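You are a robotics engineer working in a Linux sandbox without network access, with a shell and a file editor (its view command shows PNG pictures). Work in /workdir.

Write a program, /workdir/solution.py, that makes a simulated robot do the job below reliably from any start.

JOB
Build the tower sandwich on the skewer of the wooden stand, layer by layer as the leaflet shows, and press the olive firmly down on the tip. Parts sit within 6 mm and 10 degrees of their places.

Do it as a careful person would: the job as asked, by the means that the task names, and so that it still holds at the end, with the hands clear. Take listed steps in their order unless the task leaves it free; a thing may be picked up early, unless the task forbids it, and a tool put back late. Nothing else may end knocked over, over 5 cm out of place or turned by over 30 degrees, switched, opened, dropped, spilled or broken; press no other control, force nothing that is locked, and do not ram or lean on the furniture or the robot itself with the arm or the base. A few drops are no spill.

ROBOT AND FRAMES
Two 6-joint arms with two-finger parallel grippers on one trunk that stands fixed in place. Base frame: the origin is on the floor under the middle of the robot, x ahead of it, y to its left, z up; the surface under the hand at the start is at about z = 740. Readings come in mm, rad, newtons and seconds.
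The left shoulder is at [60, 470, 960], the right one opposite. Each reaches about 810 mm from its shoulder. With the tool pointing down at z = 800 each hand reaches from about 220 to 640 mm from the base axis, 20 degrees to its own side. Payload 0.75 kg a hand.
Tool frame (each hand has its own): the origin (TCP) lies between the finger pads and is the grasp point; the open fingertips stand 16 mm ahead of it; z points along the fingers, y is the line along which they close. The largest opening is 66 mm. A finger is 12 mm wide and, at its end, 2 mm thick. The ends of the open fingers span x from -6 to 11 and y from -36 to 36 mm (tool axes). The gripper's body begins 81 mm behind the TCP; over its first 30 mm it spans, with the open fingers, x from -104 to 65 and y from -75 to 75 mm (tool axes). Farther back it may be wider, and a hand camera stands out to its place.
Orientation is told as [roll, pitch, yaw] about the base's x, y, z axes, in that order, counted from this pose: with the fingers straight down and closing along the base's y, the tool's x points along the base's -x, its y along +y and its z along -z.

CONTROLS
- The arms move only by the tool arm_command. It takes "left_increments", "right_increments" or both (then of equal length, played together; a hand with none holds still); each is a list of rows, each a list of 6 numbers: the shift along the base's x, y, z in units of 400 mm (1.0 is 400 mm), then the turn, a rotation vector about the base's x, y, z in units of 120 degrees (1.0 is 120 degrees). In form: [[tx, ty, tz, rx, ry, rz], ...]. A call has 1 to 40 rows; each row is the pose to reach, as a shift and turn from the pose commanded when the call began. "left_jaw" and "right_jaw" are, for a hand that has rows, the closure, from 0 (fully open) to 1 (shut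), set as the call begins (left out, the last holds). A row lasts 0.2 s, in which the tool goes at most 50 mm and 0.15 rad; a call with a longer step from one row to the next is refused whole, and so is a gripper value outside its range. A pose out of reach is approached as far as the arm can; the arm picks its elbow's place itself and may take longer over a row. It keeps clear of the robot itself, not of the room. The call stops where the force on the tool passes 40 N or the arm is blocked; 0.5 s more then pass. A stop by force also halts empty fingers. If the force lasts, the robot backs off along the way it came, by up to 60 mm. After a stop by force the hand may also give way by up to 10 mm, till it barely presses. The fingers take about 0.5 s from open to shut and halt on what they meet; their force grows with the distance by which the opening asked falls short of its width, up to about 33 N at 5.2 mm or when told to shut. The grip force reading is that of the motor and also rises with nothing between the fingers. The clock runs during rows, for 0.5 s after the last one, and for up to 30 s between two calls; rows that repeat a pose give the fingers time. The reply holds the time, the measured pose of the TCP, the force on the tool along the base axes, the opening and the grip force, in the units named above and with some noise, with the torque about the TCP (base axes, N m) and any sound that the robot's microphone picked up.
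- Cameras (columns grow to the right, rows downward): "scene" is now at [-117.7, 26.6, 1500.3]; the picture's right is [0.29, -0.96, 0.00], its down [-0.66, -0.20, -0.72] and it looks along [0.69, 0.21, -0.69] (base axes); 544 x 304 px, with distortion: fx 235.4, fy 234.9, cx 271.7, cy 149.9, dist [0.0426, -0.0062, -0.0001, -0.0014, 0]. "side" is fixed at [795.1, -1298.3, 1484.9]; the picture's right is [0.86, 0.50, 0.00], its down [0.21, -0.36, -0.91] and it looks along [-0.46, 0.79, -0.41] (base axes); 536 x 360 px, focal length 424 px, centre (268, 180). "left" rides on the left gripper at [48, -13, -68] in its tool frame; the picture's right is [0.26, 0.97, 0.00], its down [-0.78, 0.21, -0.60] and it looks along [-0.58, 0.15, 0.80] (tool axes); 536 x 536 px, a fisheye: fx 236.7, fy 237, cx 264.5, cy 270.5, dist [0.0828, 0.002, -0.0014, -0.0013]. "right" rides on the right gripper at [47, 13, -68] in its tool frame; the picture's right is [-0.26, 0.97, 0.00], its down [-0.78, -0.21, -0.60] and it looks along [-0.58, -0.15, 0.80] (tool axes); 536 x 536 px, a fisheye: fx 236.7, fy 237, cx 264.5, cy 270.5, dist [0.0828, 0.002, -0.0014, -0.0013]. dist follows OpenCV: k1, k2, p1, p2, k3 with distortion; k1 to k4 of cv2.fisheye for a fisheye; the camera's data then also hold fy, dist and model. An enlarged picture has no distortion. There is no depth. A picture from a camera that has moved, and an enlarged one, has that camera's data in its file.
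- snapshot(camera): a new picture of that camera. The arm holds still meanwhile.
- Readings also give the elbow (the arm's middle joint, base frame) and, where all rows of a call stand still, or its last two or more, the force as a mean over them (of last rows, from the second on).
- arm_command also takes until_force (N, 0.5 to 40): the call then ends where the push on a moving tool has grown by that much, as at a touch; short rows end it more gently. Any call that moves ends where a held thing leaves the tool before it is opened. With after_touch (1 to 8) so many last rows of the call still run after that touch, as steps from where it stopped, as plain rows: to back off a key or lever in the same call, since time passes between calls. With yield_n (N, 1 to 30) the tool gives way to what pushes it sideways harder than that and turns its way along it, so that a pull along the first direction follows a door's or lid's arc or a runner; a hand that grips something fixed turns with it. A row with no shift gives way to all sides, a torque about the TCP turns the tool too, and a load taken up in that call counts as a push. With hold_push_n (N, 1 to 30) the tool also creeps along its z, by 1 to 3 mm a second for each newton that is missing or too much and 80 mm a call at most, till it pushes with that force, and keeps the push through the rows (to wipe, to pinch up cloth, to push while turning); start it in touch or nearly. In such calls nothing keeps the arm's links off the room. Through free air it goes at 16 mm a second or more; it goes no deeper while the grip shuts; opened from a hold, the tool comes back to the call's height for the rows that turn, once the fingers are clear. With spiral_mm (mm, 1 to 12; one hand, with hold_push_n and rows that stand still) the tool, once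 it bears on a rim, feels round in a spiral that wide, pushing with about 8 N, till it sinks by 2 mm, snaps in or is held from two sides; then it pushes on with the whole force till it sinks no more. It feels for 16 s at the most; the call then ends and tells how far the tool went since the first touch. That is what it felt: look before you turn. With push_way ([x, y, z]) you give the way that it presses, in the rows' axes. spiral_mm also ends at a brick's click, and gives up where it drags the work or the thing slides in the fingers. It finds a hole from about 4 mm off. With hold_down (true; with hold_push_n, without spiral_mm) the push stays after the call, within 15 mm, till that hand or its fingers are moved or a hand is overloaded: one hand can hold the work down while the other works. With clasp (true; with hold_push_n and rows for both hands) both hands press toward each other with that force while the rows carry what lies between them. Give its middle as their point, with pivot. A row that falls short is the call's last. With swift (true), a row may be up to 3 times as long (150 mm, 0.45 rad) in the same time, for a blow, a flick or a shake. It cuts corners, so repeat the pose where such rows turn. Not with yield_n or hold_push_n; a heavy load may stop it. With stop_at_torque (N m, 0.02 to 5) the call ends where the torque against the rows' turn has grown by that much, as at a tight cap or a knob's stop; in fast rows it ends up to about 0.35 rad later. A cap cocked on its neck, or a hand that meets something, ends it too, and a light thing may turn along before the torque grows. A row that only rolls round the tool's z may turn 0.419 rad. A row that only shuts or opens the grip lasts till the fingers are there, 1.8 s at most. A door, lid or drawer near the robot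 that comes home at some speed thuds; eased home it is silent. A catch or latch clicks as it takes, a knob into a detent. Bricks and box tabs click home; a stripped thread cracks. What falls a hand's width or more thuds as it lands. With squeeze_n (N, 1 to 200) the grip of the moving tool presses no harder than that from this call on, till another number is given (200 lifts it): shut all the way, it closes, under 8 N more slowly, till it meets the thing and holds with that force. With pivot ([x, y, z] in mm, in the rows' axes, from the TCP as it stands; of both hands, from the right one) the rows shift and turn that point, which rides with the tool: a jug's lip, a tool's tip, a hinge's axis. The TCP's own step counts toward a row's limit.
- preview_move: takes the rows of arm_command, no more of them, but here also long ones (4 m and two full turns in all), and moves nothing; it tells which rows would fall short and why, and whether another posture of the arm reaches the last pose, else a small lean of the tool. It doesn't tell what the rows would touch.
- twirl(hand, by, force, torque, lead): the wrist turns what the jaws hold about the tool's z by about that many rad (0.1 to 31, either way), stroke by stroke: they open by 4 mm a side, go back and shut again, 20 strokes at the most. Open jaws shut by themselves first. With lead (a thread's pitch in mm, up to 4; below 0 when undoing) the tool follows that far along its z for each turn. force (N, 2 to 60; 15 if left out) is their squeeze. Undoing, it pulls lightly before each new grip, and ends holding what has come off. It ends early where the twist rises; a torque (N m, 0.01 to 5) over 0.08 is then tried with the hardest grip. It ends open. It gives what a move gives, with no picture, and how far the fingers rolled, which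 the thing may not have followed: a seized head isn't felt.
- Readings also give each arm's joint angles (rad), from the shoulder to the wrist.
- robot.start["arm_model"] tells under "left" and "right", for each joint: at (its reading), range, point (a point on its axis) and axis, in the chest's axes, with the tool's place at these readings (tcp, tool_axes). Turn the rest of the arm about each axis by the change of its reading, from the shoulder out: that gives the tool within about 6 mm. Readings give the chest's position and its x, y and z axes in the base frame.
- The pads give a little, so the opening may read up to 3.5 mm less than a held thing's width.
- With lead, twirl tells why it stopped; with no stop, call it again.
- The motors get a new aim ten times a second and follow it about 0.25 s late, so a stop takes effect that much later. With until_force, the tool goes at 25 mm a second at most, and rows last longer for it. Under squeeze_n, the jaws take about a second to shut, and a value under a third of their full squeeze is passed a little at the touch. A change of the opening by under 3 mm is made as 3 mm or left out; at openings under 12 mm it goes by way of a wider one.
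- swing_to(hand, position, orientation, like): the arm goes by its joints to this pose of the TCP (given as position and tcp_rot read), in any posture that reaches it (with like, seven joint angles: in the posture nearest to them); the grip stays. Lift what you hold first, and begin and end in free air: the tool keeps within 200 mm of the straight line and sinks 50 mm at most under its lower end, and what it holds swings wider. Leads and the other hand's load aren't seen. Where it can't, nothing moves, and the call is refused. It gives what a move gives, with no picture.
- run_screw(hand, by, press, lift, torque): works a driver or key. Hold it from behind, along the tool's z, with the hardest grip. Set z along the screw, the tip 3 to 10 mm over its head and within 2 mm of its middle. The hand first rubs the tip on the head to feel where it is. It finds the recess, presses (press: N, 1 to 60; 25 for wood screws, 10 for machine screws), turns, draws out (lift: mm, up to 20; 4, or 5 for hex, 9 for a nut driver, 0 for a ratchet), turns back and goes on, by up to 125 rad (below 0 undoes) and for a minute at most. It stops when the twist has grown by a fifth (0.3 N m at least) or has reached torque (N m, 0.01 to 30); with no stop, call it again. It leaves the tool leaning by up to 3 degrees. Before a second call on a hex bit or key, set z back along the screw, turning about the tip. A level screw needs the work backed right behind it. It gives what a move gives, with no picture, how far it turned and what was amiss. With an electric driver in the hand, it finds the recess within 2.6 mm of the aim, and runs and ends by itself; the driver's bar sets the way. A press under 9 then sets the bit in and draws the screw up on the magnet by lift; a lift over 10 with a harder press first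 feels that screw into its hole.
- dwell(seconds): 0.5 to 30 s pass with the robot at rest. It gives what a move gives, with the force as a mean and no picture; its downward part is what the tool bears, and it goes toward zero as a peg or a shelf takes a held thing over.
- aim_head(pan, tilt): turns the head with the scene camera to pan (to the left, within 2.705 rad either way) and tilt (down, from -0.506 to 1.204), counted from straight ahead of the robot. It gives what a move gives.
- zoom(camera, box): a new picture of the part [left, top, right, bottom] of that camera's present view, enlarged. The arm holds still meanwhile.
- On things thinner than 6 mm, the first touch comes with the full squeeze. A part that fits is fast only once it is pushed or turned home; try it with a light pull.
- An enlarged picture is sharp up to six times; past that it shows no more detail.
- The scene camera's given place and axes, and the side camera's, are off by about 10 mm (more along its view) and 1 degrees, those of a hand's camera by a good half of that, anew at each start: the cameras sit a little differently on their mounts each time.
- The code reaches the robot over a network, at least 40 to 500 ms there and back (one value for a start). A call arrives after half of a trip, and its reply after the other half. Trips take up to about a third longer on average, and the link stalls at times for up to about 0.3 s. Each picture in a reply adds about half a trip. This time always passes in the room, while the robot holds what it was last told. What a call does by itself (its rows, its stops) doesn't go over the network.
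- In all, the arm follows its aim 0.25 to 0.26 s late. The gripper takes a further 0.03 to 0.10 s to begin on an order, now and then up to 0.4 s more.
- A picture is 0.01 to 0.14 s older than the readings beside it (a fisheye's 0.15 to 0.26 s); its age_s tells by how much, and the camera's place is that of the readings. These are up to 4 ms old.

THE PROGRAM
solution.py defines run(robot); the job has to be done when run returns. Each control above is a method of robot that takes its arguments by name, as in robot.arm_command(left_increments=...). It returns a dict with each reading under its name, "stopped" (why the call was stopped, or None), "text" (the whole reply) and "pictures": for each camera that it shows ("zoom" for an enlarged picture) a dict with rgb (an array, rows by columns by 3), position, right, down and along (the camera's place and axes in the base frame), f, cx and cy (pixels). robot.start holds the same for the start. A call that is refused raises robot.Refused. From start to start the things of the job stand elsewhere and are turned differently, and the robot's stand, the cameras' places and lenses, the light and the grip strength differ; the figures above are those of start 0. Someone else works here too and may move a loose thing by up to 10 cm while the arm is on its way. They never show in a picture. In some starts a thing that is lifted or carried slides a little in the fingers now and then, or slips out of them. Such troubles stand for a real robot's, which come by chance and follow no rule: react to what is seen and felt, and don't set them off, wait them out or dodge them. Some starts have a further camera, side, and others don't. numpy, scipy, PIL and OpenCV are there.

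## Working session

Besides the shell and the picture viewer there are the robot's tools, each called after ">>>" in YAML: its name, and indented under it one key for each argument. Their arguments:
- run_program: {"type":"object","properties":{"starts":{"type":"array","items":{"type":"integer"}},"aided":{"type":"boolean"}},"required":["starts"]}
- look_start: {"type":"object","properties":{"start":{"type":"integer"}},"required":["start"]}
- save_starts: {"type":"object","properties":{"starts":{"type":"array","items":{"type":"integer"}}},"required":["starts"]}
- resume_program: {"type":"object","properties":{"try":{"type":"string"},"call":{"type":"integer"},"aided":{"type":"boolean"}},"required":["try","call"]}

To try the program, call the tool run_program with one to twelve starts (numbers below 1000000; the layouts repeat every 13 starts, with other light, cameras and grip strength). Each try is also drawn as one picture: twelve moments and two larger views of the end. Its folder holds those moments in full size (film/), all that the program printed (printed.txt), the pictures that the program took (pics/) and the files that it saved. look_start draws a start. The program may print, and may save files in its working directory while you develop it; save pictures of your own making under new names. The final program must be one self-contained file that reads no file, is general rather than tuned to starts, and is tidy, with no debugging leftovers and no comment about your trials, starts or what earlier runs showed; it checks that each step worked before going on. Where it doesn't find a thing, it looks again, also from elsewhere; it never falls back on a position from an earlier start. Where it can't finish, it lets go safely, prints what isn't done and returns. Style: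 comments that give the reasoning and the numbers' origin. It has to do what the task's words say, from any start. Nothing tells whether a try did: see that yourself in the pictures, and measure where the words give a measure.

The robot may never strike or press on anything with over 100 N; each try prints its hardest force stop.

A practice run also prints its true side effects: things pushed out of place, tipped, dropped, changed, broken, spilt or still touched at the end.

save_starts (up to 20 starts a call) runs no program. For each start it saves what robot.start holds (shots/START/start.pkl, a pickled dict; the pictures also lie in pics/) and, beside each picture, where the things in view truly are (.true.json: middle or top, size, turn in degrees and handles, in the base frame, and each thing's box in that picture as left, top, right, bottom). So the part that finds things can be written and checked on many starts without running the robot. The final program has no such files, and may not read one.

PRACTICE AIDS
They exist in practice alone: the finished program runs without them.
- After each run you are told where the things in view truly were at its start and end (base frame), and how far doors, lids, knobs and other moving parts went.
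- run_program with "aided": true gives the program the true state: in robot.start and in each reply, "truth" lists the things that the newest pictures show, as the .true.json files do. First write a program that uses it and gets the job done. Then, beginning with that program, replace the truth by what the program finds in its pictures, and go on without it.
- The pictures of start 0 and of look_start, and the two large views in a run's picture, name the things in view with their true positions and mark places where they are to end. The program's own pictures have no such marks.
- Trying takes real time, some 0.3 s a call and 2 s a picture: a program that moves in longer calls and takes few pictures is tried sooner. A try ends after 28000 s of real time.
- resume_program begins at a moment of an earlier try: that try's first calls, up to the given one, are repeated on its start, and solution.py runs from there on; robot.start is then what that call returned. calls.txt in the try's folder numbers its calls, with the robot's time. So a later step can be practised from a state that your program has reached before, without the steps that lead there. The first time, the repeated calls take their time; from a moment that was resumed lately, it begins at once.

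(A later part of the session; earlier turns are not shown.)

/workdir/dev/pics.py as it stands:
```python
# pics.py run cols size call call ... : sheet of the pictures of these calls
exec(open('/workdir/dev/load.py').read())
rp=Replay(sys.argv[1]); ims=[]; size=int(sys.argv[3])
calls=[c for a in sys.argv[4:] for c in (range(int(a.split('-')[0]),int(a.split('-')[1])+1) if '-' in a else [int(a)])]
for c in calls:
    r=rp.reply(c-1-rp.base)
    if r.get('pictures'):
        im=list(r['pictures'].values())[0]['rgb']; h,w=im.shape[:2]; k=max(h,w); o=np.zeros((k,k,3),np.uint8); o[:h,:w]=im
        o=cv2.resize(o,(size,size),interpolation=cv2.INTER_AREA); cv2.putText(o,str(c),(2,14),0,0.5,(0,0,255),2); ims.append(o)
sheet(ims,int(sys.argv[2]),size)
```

```bash
cd /workdir; cat runs/016_start3/log.txt | cut -c1-170
```

```text
  13   grown? 0.00 4.0 [26.18  0.53  0.61]
  13 table 0 [444.41  75.25] 87.0 19 []
  63   grown? 0.00 3.9 [26.35  0.52  0.61]
  63 table 0 [448.77  93.13] 87.5 19 []
  63 agreeing 70 61 [457.78  92.68   0.01 159.   438.5    0.   752.  ] [[761.12 194.92   0.01 110.   220.     0.   800.  ]]
  63 [  2.57   3.89   4.07   7.79   9.99  -2.51   3.93  -0.67  -1.31 -11.4   -1.6   -1.78   1.06  10.57  -4.5   -0.31   0.16]
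  63 [ -4.25   1.66   3.42  29.15 -11.31  23.85  -0.59  -4.71   2.9   20.85   0.    -2.28  -1.61  -2.21  -8.48  11.62  11.88]
  70   grown? 0.00 3.9 [26.28  0.52  0.61]
  70 table 0 [448.77  93.14] 87.5 19 []
  70 LAYER 1 large toast at (504, 516, 758) tilt 0.00 left lean -0.75 cost 0.3 heading 115 
  72   locate [-0.2  -0.33 -0.01] [0. 0. 1.] 0.35
  72     both [-0.19 -0.3   0.05] [ 0. -0.  1.] 0.21
  74   at grip [ 0.18  0.89 -0.24 -0.02  0.16  0.19]
  77   held [0.   0.25] 0.58 swing 0.2 0.73 width 47.5 3.3
  79   tip [-0.05  0.55] 0.68 heading 88 cost 0.1
  81   held [ 0.45 -0.35] 0.62 swing 1.1 0.70 width 47.5 3.1
  84   through [-1.09 -0.25 -0.02]
  85   held [-0.15  0.1 ] 0.61 swing 0.0 0.00 width 47.5 2.9
  90   down [-1.14  0.33 -0.69] [-9.8, 5.2, 5.0] 47.5
 101   grown? 0.99 0.4 [35.58  0.53  0.87]
 101 table 1 [448.77  93.16] 87.5 18 []
 101 LAYER 2 chicken patty at (536, 220, 758) tilt 0.00 left lean -0.7 cost 0.4 heading 90 
 103   locate [0.6  0.59 0.06] [ 0. -0.  1.] 0.38
 103     both [ 0.57  0.52 -0.06] [-0.  0.  1.] 0.23
 105   at grip [-0.49 -0.06  0.76 -0.09  0.07 -0.04]
 108   held [-0.6  0.1] 0.75 swing 0.2 0.79 width 52.0 3.5
 110   tip [0.1 0.4] 0.60 heading 64 cost 0.3
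 112   held [0.3  0.25] 0.72 swing -0.6 0.68 width 52.0 3.5
 116   through [-0.84  0.1  -1.24]
 117   held [-0.15 -0.05] 0.67 swing 0.0 0.00 width 52.0 3.5
 122   down [-0.69  0.56 -0.53] [-14.8, 8.8, 5.6] 52.0
 133   grown? 0.95 0.3 [24.42  0.59  0.67]
 133 table 2 [448.75  93.15] 87.5 17 []
 133 LAYER 3 cheddar at (541, -76, 756) tilt 0.00 right lean -0.7 cost 6.1 heading -111 RELAY
 135   locate [ 0.58 -0.1  -0.41] [-0.  0.  1.] 0.39
 135     both [ 0.57 -0.1  -0.44] [-0.  0.  1.] 0.22
 138   at grip [ 0.41 -0.31 -1.11 -0.21 -0.05  0.17]
 140   set down at [373.78 -25.   756.5 ] 160
 154   grown? 0.00 12.2 [24.5   0.59  0.66]
 154   found cheddar at (373, -25, 756) tilt 0.00
 154 table 2 [448.74  93.14] 87.5 17 []
 154 LAYER 3 cheddar at (373, -25, 756) tilt 0.00 left lean -0.75 cost 0.3 heading 161 
 157   locate [ 0.5  -0.79 -2.56] [0.08 0.03 1.  ] 1.05
 157     both [ 0.07 -0.1  -0.18] [-0.  0.  1.] 0.70
 159   at grip [ 0.16 -0.43 -0.3  -0.36  0.01 -0.17]
 162   held [-1.95 -0.05] 0.75 swing 1.6 0.80 width 37.8 3.2
 165   tip [0.1  0.55] 0.69 heading 88 cost 0.1
 167   held [1.35 0.1 ] 0.78 swing 1.6 0.63 width 37.8 3.2
 169   through [ 0.58 -1.09  1.86]
 170   held [-0.15 -0.05] 0.78 swing -0.0 0.00 width 37.8 4.0
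 175   down [-1.04  0.37  0.41] [-7.4, 3.8, 1.9] 37.2
 186   grown? 1.00 0.2 [35.35  0.73  1.03]
 186 table 3 [448.72  93.18] 87.5 16 []
 186 LAYER 4 tomato at (554, -214, 756) tilt 0.00 right lean -0.87 cost 0.7 heading -96 
 188   locate [0.63 0.06 0.08] [ 0. -0.  1.] 0.48
 188     both [ 0.57  0.06 -0.01] [-0.  0.  1.] 0.26
 190   at grip [-0.14  1.12  0.12  0.24  0.15  0.13]
 193   held [ 0.  -0.2] 0.76 swing 0.3 0.76 width 42.8 3.0
 195   tip [-0.05  0.1 ] 0.67 heading -104 cost 0.1
 197   held [-0.15  0.1 ] 0.75 swing 0.3 0.79 width 42.8 3.2
 199   through [-0.76  0.49 -1.56]
 200   held [-0.15  0.1 ] 0.70 swing 0.0 0.00 width 42.8 3.6
 204   down [-0.27 -0.11 -0.87] [-9.8, -12.0, 5.8] 42.8
 215   grown? 1.00 0.4 [8.73 0.75 0.84]
 215 table 4 [448.68  93.15] 87.5 15 []
 215 LAYER 5 large toast at (574, 340, 758) tilt 0.00 left lean -0.7 cost 0.8 heading -103 
 217   locate [0.83 0.12 0.14] [ 0. -0.  1.] 0.54
 217     both [0.79 0.11 0.03] [-0. -0.  1.] 0.37
 220   at grip [ 0.09 -0.07 -0.92  0.15 -0.21 -0.13]
 223   held [0.3 0.7] 0.68 swing 0.2 0.77 width 46.5 4.1
 226   tip [0.25 0.4 ] 0.66 heading 88 cost 0.3
 228   held [ 0.9 -0.8] 0.63 swing 0.2 0.76 width 46.5 4.2
 232   through [-1.67  0.57  2.89]
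 233   held [ 0.   -0.05] 0.61 swing 0.0 0.00 width 46.5 4.0
 237   down [-0.3   0.9   0.06] [-6.3, 4.1, 4.2] 46.5
 248   grown? 1.00 0.8 [36.15  0.51  0.91]
 248 table 5 [448.75  93.16] 87.5 14 []
 248 LAYER 6 omelette at (390, 296, 758) tilt 0.00 left lean -0.75 cost 0.3 heading 59 
 250   locate [ 0.1   0.2  -0.12] [-0.  0.  1.] 0.49
 250     both [ 0.11  0.18 -0.12] [-0. -0.  1.] 0.40
 252   at grip [ 1.19  0.21  0.87 -0.08 -0.44  0.26]
 255   held [0.45 0.55] 0.71 swing 1.2 0.80 width 42.5 2.9
 257   tip [-0.05  0.4 ] 0.70 heading 88 cost 0.1
 259   held [ 0.   -0.35] 0.76 swing -0.8 0.72 width 42.5 3.3
 261   through [-0.35  0.12 -0.15]
 262   held [-0.15 -0.2 ] 0.69 swing 0.0 0.00 width 42.5 3.5
 266   down [-0.2   1.46 -0.34] [-12.2, 6.2, 2.2] 42.5
 277   grown? 0.85 0.2 [51.17  0.49  1.05]
 277 table 6 [448.76  93.18] 87.5 13 []
 277 LAYER 7 sausage at (323, -223, 757) tilt 0.00 right lean -0.87 cost 0.7 heading 125 
 279   locate [-0.29 -0.27 -0.17] [-0.  0.  1.] 0.71
 279     both [-0.24 -0.26 -0.16] [-0.  0.  1.] 0.57
 281   at grip [-0.26 -0.22  0.44  0.06 -0.14 -0.04]
 284   held [0.6  0.55] 0.70 swing 0.2 0.79 width 40.0 3.5
 287   tip [0.1 0.4] 0.64 heading -104 cost 0.0
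 289   held [ 0.6  -0.05] 0.77 swing 0.2 0.82 width 40.0 3.6
 292   through [-0.19 -0.5  -1.2 ]
 293   held [-0.3  -0.35] 0.72 swing 0.0 0.00 width 40.0 3.7
 297   down [-1.05 -0.03  0.02] [-9.8, -11.1, 5.0] 40.0
 308   grown? 1.00 0.1 [10.17  0.36  0.94]
 308 table 7 [448.76  93.16] 87.5 12 []
 308 LAYER 8 tomato at (628, -167, 753) tilt 0.39 right lean -0.87 cost 0.9 heading -169 
 311   locate [0.56 0.35 2.76] [0.5  0.06 0.86] 0.81
 311     both [-0.15  0.63  0.04] [0.38 0.03 0.92] 0.56
 313   at grip [-0.1  -0.17  0.02 -0.15  0.08  0.03]
 316   held [-1.35  0.1 ] 0.67 swing 2.9 0.64 width 42.5 3.8
 319   tip [0.1  0.25] 0.56 heading -108 cost 0.1
 321   held [-0.15 -0.2 ] 0.68 swing -1.0 0.78 width 42.5 3.7
 324   through [0.54 0.39 1.35]
 325   held [0.3  0.25] 0.69 swing -0.0 0.00 width 42.5 3.1
 329   down [-0.42 -0.6  -0.38] [2.1, 1.8, 4.8] 42.5
 340   grown? 1.00 0.3 [8.73 0.75 0.86]
 340 table 8 [448.75  93.16] 87.5 11 []
 340 LAYER 9 medium toast at (472, 354, 758) tilt 0.00 left lean -0.75 cost 0.3 heading 63 
 342   locate [ 0.59  0.14 -0.13] [-0.  0.  1.] 0.46
 342     both [ 0.55  0.12 -0.2 ] [-0.  0.  1.] 0.27
 344   at grip [-0.86 -0.13  0.39 -0.06 -0.    0.12]
 347   held [0.15 0.55] 0.62 swing -0.7 0.73 width 39.0 3.2
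 349   tip [-0.2   0.55] 0.69 heading 88 cost 0.1
 351   held [-0.15 -0.2 ] 0.61 swing 1.1 0.76 width 39.0 3.0
 353   through [-1.11 -0.42 -0.67]
 354   held [ 0.3  -0.05] 0.59 swing -0.0 0.00 width 39.0 3.4
 358   down [-1.47 -0.33  0.53] [-5.4, 3.3, 3.7] 38.5
 369   grown? 1.00 0.2 [34.51  0.54  0.86]
 369 table 9 [448.75  93.18] 87.5 10 []
 369 LAYER 10 cheddar at (417, -118, 756) tilt 0.00 right lean -0.7 cost 6.1 heading -70 RELAY
 371   locate [ 0.5  -0.48 -0.41] [-0.  0.  1.] 0.49
 371     both [ 0.5  -0.48 -0.43] [-0.  0.  1.] 0.42
 373   at grip [-0.14 -0.63 -0.98 -0.14 -0.18 -0.33]
 375   set down at [373.78 -25.   756.5 ] 160
 390   grown? 0.00 8.0 [35.08  0.53  0.85]
 390   found cheddar at (374, -25, 756) tilt 0.00
 390 table 9 [448.72  93.18] 87.5 10 []
 390 LAYER 10 cheddar at (374, -25, 756) tilt 0.00 left lean -0.75 cost 0.3 heading 161 
 393   locate [ 0.48 -0.93 -1.81] [ 0.01 -0.06  1.  ] 1.02
 393     both [ 0.21 -0.14 -0.16] [-0.  0.  1.] 0.70
 395   at grip [-0.31 -0.06 -0.69 -0.08 -0.34 -0.24]
 398   held [-0.9  -0.35] 0.75 swing 0.3 0.79 width 37.5 3.6
 401   tip [-0.05  0.55] 0.69 heading 88 cost 0.1
 403   held [0.45 0.55] 0.74 swing 0.3 0.77 width 37.5 4.1
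 406   through [-0.43  0.53  2.77]
 407   held [ 0.15 -0.05] 0.76 swing -0.0 0.00 width 37.5 3.1
 410   down [-0.56 -1.1  -0.7 ] [-2.5, 3.0, 3.4] 37.5
 421   grown? 1.00 0.2 [34.82  0.72  1.04]
 421 table 10 [448.73  93.19] 87.5 9 []
 421 LAYER 11 sausage at (455, -260, 757) tilt 0.00 right lean -0.87 cost 0.7 heading -58 
 423   locate [-0.28 -0.07 -0.19] [-0.  0.  1.] 0.51
 423     both [-0.23 -0.06 -0.11] [-0.  0.  1.] 0.39
 425   at grip [-0.85  0.76 -0.8   0.09  0.07  0.25]
 428   held [0.9 0.1] 0.77 swing 0.2 0.83 width 40.2 2.9
 431   tip [-0.5  -0.05] 0.57 heading -144 cost 0.0
 433   held [-0.15 -0.05] 0.72 swing -0.9 0.75 width 40.2 3.5
 436   through [-0.85 -0.66 -0.64]
 437   held [0.45 0.25] 0.74 swing 0.0 0.00 width 40.2 3.3
 440   down [ 0.32  0.23 -0.87] [-6.4, -14.4, 3.0] 40.2
 452   grown? 0.99 0.1 [9.85 0.35 0.95]
 452 table 11 [448.73  93.21] 87.5 8 []
 452 LAYER 12 cucumber at (375, -302, 756) tilt 0.00 right lean -0.87 cost 0.7 heading -39 
 454   locate [ 0.05 -0.43 -0.1 ] [-0.  0.  1.] 1.06
 454     both [ 0.1  -0.37 -0.11] [-0.  0.  1.] 0.74
 456   at grip [ 0.5   0.06  0.54  0.03 -0.05 -0.02]
 459   held [-0.75 -0.05] 0.70 swing 0.3 0.79 width 35.2 4.8
 462   tip [-0.05 -0.2 ] 0.60 heading -144 cost 0.0
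 464   held [0.75 0.25] 0.59 swing 0.3 0.79 width 35.2 4.6
 467   through [ 0.52 -0.49  1.32]
 468   held [ 0.15 -0.35] 0.66 swing -0.0 0.00 width 35.2 4.0
 471   down [ 0.67 -0.68 -0.24] [-1.8, 0.2, 3.8] 35.2
 483   grown? 0.97 0.1 [81.02  0.22  0.98]
 483 table 12 [448.7  93.2] 87.5 7 []
 483 LAYER 13 medium toast at (303, 378, 758) tilt 0.00 left lean -0.7 cost 0.1 heading 10 
 485   locate [ 0.23  0.09 -0.15] [-0.  0.  1.] 0.79
 485     both [ 0.21  0.1  -0.16] [-0.  0.  1.] 0.42
 487   at grip [ 0.89  0.79  0.59 -0.14 -0.23  0.1 ]
 490   held [-0.3   0.85] 0.57 swing 0.2 0.73 width 38.5 3.4
 492   tip [0.25 0.25] 0.67 heading 88 cost 0.1
 494   held [-0.15 -0.65] 0.61 swing 0.2 0.64 width 38.5 3.6
 497   through [-0.23  0.73  2.38]
 498   held [ 0.15 -0.2 ] 0.59 swing 0.0 0.00 width 38.5 4.0
 501   down [ 0.17  0.35 -0.58] [2.2, -1.0, 5.5] 38.5
 512   grown? 1.00 0.4 [35.49  0.53  0.89]
 512 table 13 [448.72  93.2 ] 87.5 6 []
 512 LAYER 14 cucumber at (388, -237, 756) tilt 0.00 right lean -0.87 cost 0.7 heading 176 
 515   locate [-0.14 -0.2  -0.2 ] [-0.  0.  1.] 0.98
 515     both [-0.11 -0.21 -0.19] [-0.  0.  1.] 0.64
 517   at grip [-0.89 -0.02  0.43 -0.08  0.14  0.12]
 520   held [0.15 0.25] 0.67 swing 1.6 0.76 width 35.2 4.3
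 523   tip [-0.05  0.4 ] 0.72 heading -108 cost 0.0
 525   held [-0.15  0.1 ] 0.59 swing -1.0 0.79 width 35.2 5.1
 529   through [-1.38 -1.14  1.59]
 530   held [ 0.  -0.2] 0.69 swing -0.0 0.00 width 35.2 5.2
 533   down [-0.39  0.56 -0.17] [1.7, 0.0, 5.0] 35.2
 544   grown? 1.00 0.1 [80.19  0.22  1.  ]
 544 table 14 [448.69  93.18] 87.5 5 []
 544 LAYER 15 small toast at (363, 471, 758) tilt 0.00 left lean -0.7 cost 0.1 heading 41 
 546   locate [-0.02  0.35 -0.18] [-0.  0.  1.] 0.66
 546     both [-0.    0.33 -0.18] [-0.  0.  1.] 0.35
 548   at grip [ 1.1   0.77 -0.46 -0.05 -0.24 -0.23]
 551   held [0.3 0.7] 0.61 swing -0.7 0.74 width 28.8 3.7
 553   tip [-0.05 -0.05] 0.70 heading 88 cost 0.1
 555   held [-0.  -0.5] 0.61 swing 2.0 0.66 width 28.8 4.0
 557   through [-0.62 -0.    0.99]
 558   held [ 0.3 -0.2] 0.58 swing -0.0 0.00 width 28.8 3.8
 561   down [-0.18  0.69  0.29] [2.1, -2.6, 6.0] 28.8
 572   grown? 1.00 0.0 [33.16  0.55  0.84]
 572 table 15 [448.69  93.18] 87.5 4 []
 572 LAYER 16 frankfurter at (288, 288, 753) tilt 0.62 left lean -0.7 cost 0.0 heading -2 
 574   locate [-1.16  0.76 -1.5 ] [-0.3  -0.24  0.92] 0.73
 574     both [-0.82  0.67 -0.83] [-0.41 -0.18  0.89] 0.90
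 576   locate [ 0.86 -0.53  1.54] [-0.65  0.1   0.75] 0.82
 576     both [ 0.87 -0.54  1.42] [-0.64  0.1   0.76] 0.63
 578   locate [-1.03  0.17 -2.61] [-0.26  0.17  0.95] 0.87
 578     both [-0.96  0.12 -2.13] [-0.34  0.16  0.93] 0.87
 578 <run_path>.Trouble: the frankfurter can't be gripped as planned < advance:1790 take:1609
 586   grown? 0.00 23.1 [34.91  0.51  0.79]
 586 table 15 [448.68  93.18] 87.5 4 []
 586 LAYER 16 frankfurter at (287, 289, 752) tilt 0.38 left lean -0.55 cost 0.9 heading 4 
 588   locate [-0.78 -0.46 -1.5 ] [-0.15 -0.13  0.98] 1.34
 588     both [ 0.5  -0.36  1.66] [-0.58 -0.05  0.82] 1.07
 590   locate [-0.79  0.68 -2.67] [-0.23  0.11  0.97] 0.92
 590     both [-0.36  0.38 -1.16] [-0.42  0.09  0.9 ] 1.00
 592   at grip [-0.68 -0.18 -0.47  0.07  0.19  0.08]
 595   held [-1.65  0.85] 0.63 swing -13.1 0.67 width 20.2 4.8
 598   tip [-0.2 -0.5] 0.60 heading -180 cost 0.0
 600   held [-1.2 -0.5] 0.65 swing 1.4 0.76 width 20.2 4.5
 603   through [-0.22  0.35  1.4 ]
 604   held [ 0.   -0.05] 0.63 swing -0.0 0.00 width 20.2 4.7
 606   down [ 0.29  0.83 -2.13] [1.0, -3.0, 5.6] 20.2
 618   grown? 1.00 0.0 [15.06  0.6   0.66]
 618 table 16 [448.69  93.21] 87.5 3 []
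 618 LAYER 17 small toast at (335, 117, 758) tilt 0.00 left lean -0.7 cost 0.4 heading 102 
 620   locate [-0.36 -0.17 -0.13] [-0.  0.  1.] 0.62
 620     both [-0.34 -0.13 -0.09] [-0.  0.  1.] 0.38
 622   at grip [ 0.65  0.73  0.29 -0.17  0.03  0.23]
 625   held [0.45 0.25] 0.58 swing -0.7 0.73 width 28.5 4.2
 627   tip [-0.2  0.7] 0.68 heading 88 cost 0.1
 629   held [-0.6  -0.05] 0.52 swing 1.1 0.63 width 28.5 4.2
 632   through [0.37 1.16 4.25]
 633   held [-0.   0.4] 0.57 swing -0.0 0.00 width 28.5 3.9
 635   down [-1.08 -0.86  0.43] [2.8, -1.7, 4.6] 28.5
 646   grown? 1.00 0.0 [34.07  0.55  0.85]
 646 table 17 [448.68  93.21] 87.5 2 []
 646 LAYER 18 cherry tomato at (347, -96, 763) tilt 0.00 left lean -0.7 cost 0.1 heading 90 
 648   locate [-0.25  0.28  1.93] [0.2  0.44 0.88] 0.47
 648     both [-0.32  0.09  0.32] [ 0. -0.  1.] 0.26
 650   at grip [-1.05 -0.15  1.12 -0.04 -0.    0.08]
 653   held [-0.45 -0.05] 0.34 swing 1.0 0.67 width 22.8 4.7
 653 <run_path>.Trouble: the cherry tomato sits awry in the fingers < advance:1794 measure_held:1652
 661   grown? 0.00 96.0 [35.29  0.5   0.8 ]
 661 table 17 [448.68  93.21] 87.5 1 ['cherry tomato']
 661   set down at [348.78 150.   763.  ] 70
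 674   grown? 0.00 95.7 [35.19  0.5   0.81]
 674   found cherry tomato at (350, 150, 763) tilt 0.00
 674 table 17 [448.69  93.22] 87.5 2 []
 674 LAYER 18 cherry tomato at (350, 150, 763) tilt 0.00 left lean -0.7 cost 0.0 heading -134 
 676   locate [-0.05 -0.48  0.27] [ 0. -0.  1.] 0.24
 676     both [-0.07 -0.44  0.26] [ 0. -0.  1.] 0.19
 678   at grip [-0.21  1.45 -0.92  0.13  0.2  -0.22]
 681   held [ 8.1 -1.7] 0.36 swing 17.2 0.29 width 24.5 4.6
 681 <run_path>.Trouble: the cherry tomato sits awry in the fingers < advance:1794 measure_held:1652
 689   grown? 0.00 95.3 [35.05  0.49  0.8 ]
 689 table 17 [448.68  93.21] 87.5 1 ['cherry tomato']
 689   set down at [348.78 150.   763.  ] 80
 702   grown? 0.00 91.4 [34.31  0.49  0.8 ]
 702 table 17 [448.68  93.21] 87.5 2 []
 702 LAYER 18 cherry tomato at (349, 150, 763) tilt 0.00 left lean -0.7 cost 0.0 heading 80 
 704   locate [0.91 1.04 0.25] [ 0. -0.  1.] 0.32
 708   at grip [-1.26 -0.38 -0.44 -0.03  0.13 -0.02]
 711   held [0.15 1.  ] 0.37 swing -0.4 0.57 width 24.8 2.9
 711 <run_path>.Trouble: the cherry tomato sits awry in the fingers < advance:1794 measure_held:1652
 719   grown? 0.00 95.4 [35.13  0.49  0.8 ]
 719 table 17 [448.67  93.21] 87.5 1 ['cherry tomato']
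 719   set down at [348.78 150.   763.  ] 70
 732   grown? 0.00 95.3 [35.07  0.49  0.81]
 732 table 17 [448.68  93.21] 87.5 2 []
 732 LAYER 18 cherry tomato at (349, 150, 763) tilt 0.00 left lean -0.7 cost 0.0 heading 70 
 734   locate [-0.53 -0.38  0.29] [ 0. -0.  1.] 0.42
 736   at grip [-0.05 -0.13 -0.88  0.06 -0.11 -0.15]
 739   held [-0.3  0.7] 0.37 swing -0.4 0.66 width 24.5 4.5
 739 <run_path>.Trouble: the cherry tomato sits awry in the fingers < advance:1794 measure_held:1652
 747   grown? 0.00 95.1 [34.96  0.49  0.81]
 747 table 17 [448.68  93.21] 87.5 1 ['cherry tomato']
 747   set down at [348.78 150.   763.  ] 70
 760   grown? 0.00 95.5 [35.07  0.49  0.81]
 760 table 17 [448.69  93.21] 87.5 2 []
 760 LAYER 18 cherry tomato at (349, 150, 763) tilt 0.00 left lean -0.7 cost 0.0 heading 70 
 762   locate [-0.47  0.07  1.87] [0.27 0.36 0.89] 0.44
 765   locate [ 0.14 -0.46 -0.23] [0.13 0.96 0.23] 0.37
 767   locate [ 0.23  0.23 -1.39] [ 0. -0.  1.] 0.33
 769   at grip [-0.36  0.46 -0.33  0.52  0.08  0.06]
 772   held [ 7.8 -2.9] 0.38 swing -17.0 0.34 width 23.0 4.4
 772 <run_path>.Trouble: the cherry tomato sits awry in the fingers < advance:1794 measure_held:1652
 780   grown? 0.00 95.9 [35.09  0.49  0.8 ]
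 780 table 17 [448.68  93.21] 87.5 1 ['cherry tomato']
 780   set down at [348.78 150.   763.  ] 70
 793   grown? 0.00 94.9 [35.04  0.5   0.81]
 793   found cherry tomato at (351, 151, 763) tilt 0.00
 793 table 17 [448.68  93.21] 87.5 2 []
 793 LAYER 18 cherry tomato at (351, 151, 763) tilt 0.00 left lean -0.7 cost 0.0 heading -135 
 795   locate [-0.24 -0.41  0.27] [ 0. -0.  1.] 0.24
 795     both [-0.26 -0.38  0.27] [ 0. -0.  1.] 0.17
 798   at grip [-0.55 -0.71 -0.03 -0.03  0.04 -0.23]
 801   held [ 7.8 -2.3] 0.38 swing -16.6 0.32 width 24.8 3.5
 801 <run_path>.Trouble: the cherry tomato sits awry in the fingers < advance:1794 measure_held:1652
 801   set down at [348.78 150.   763.  ] 70
```

```bash
cd /workdir; python3 dev/pics.py 016_start3 5 300 574 576 578 595 604 607 648 653 681 711 739 762 765 772 801
```

```text
(no output)
```

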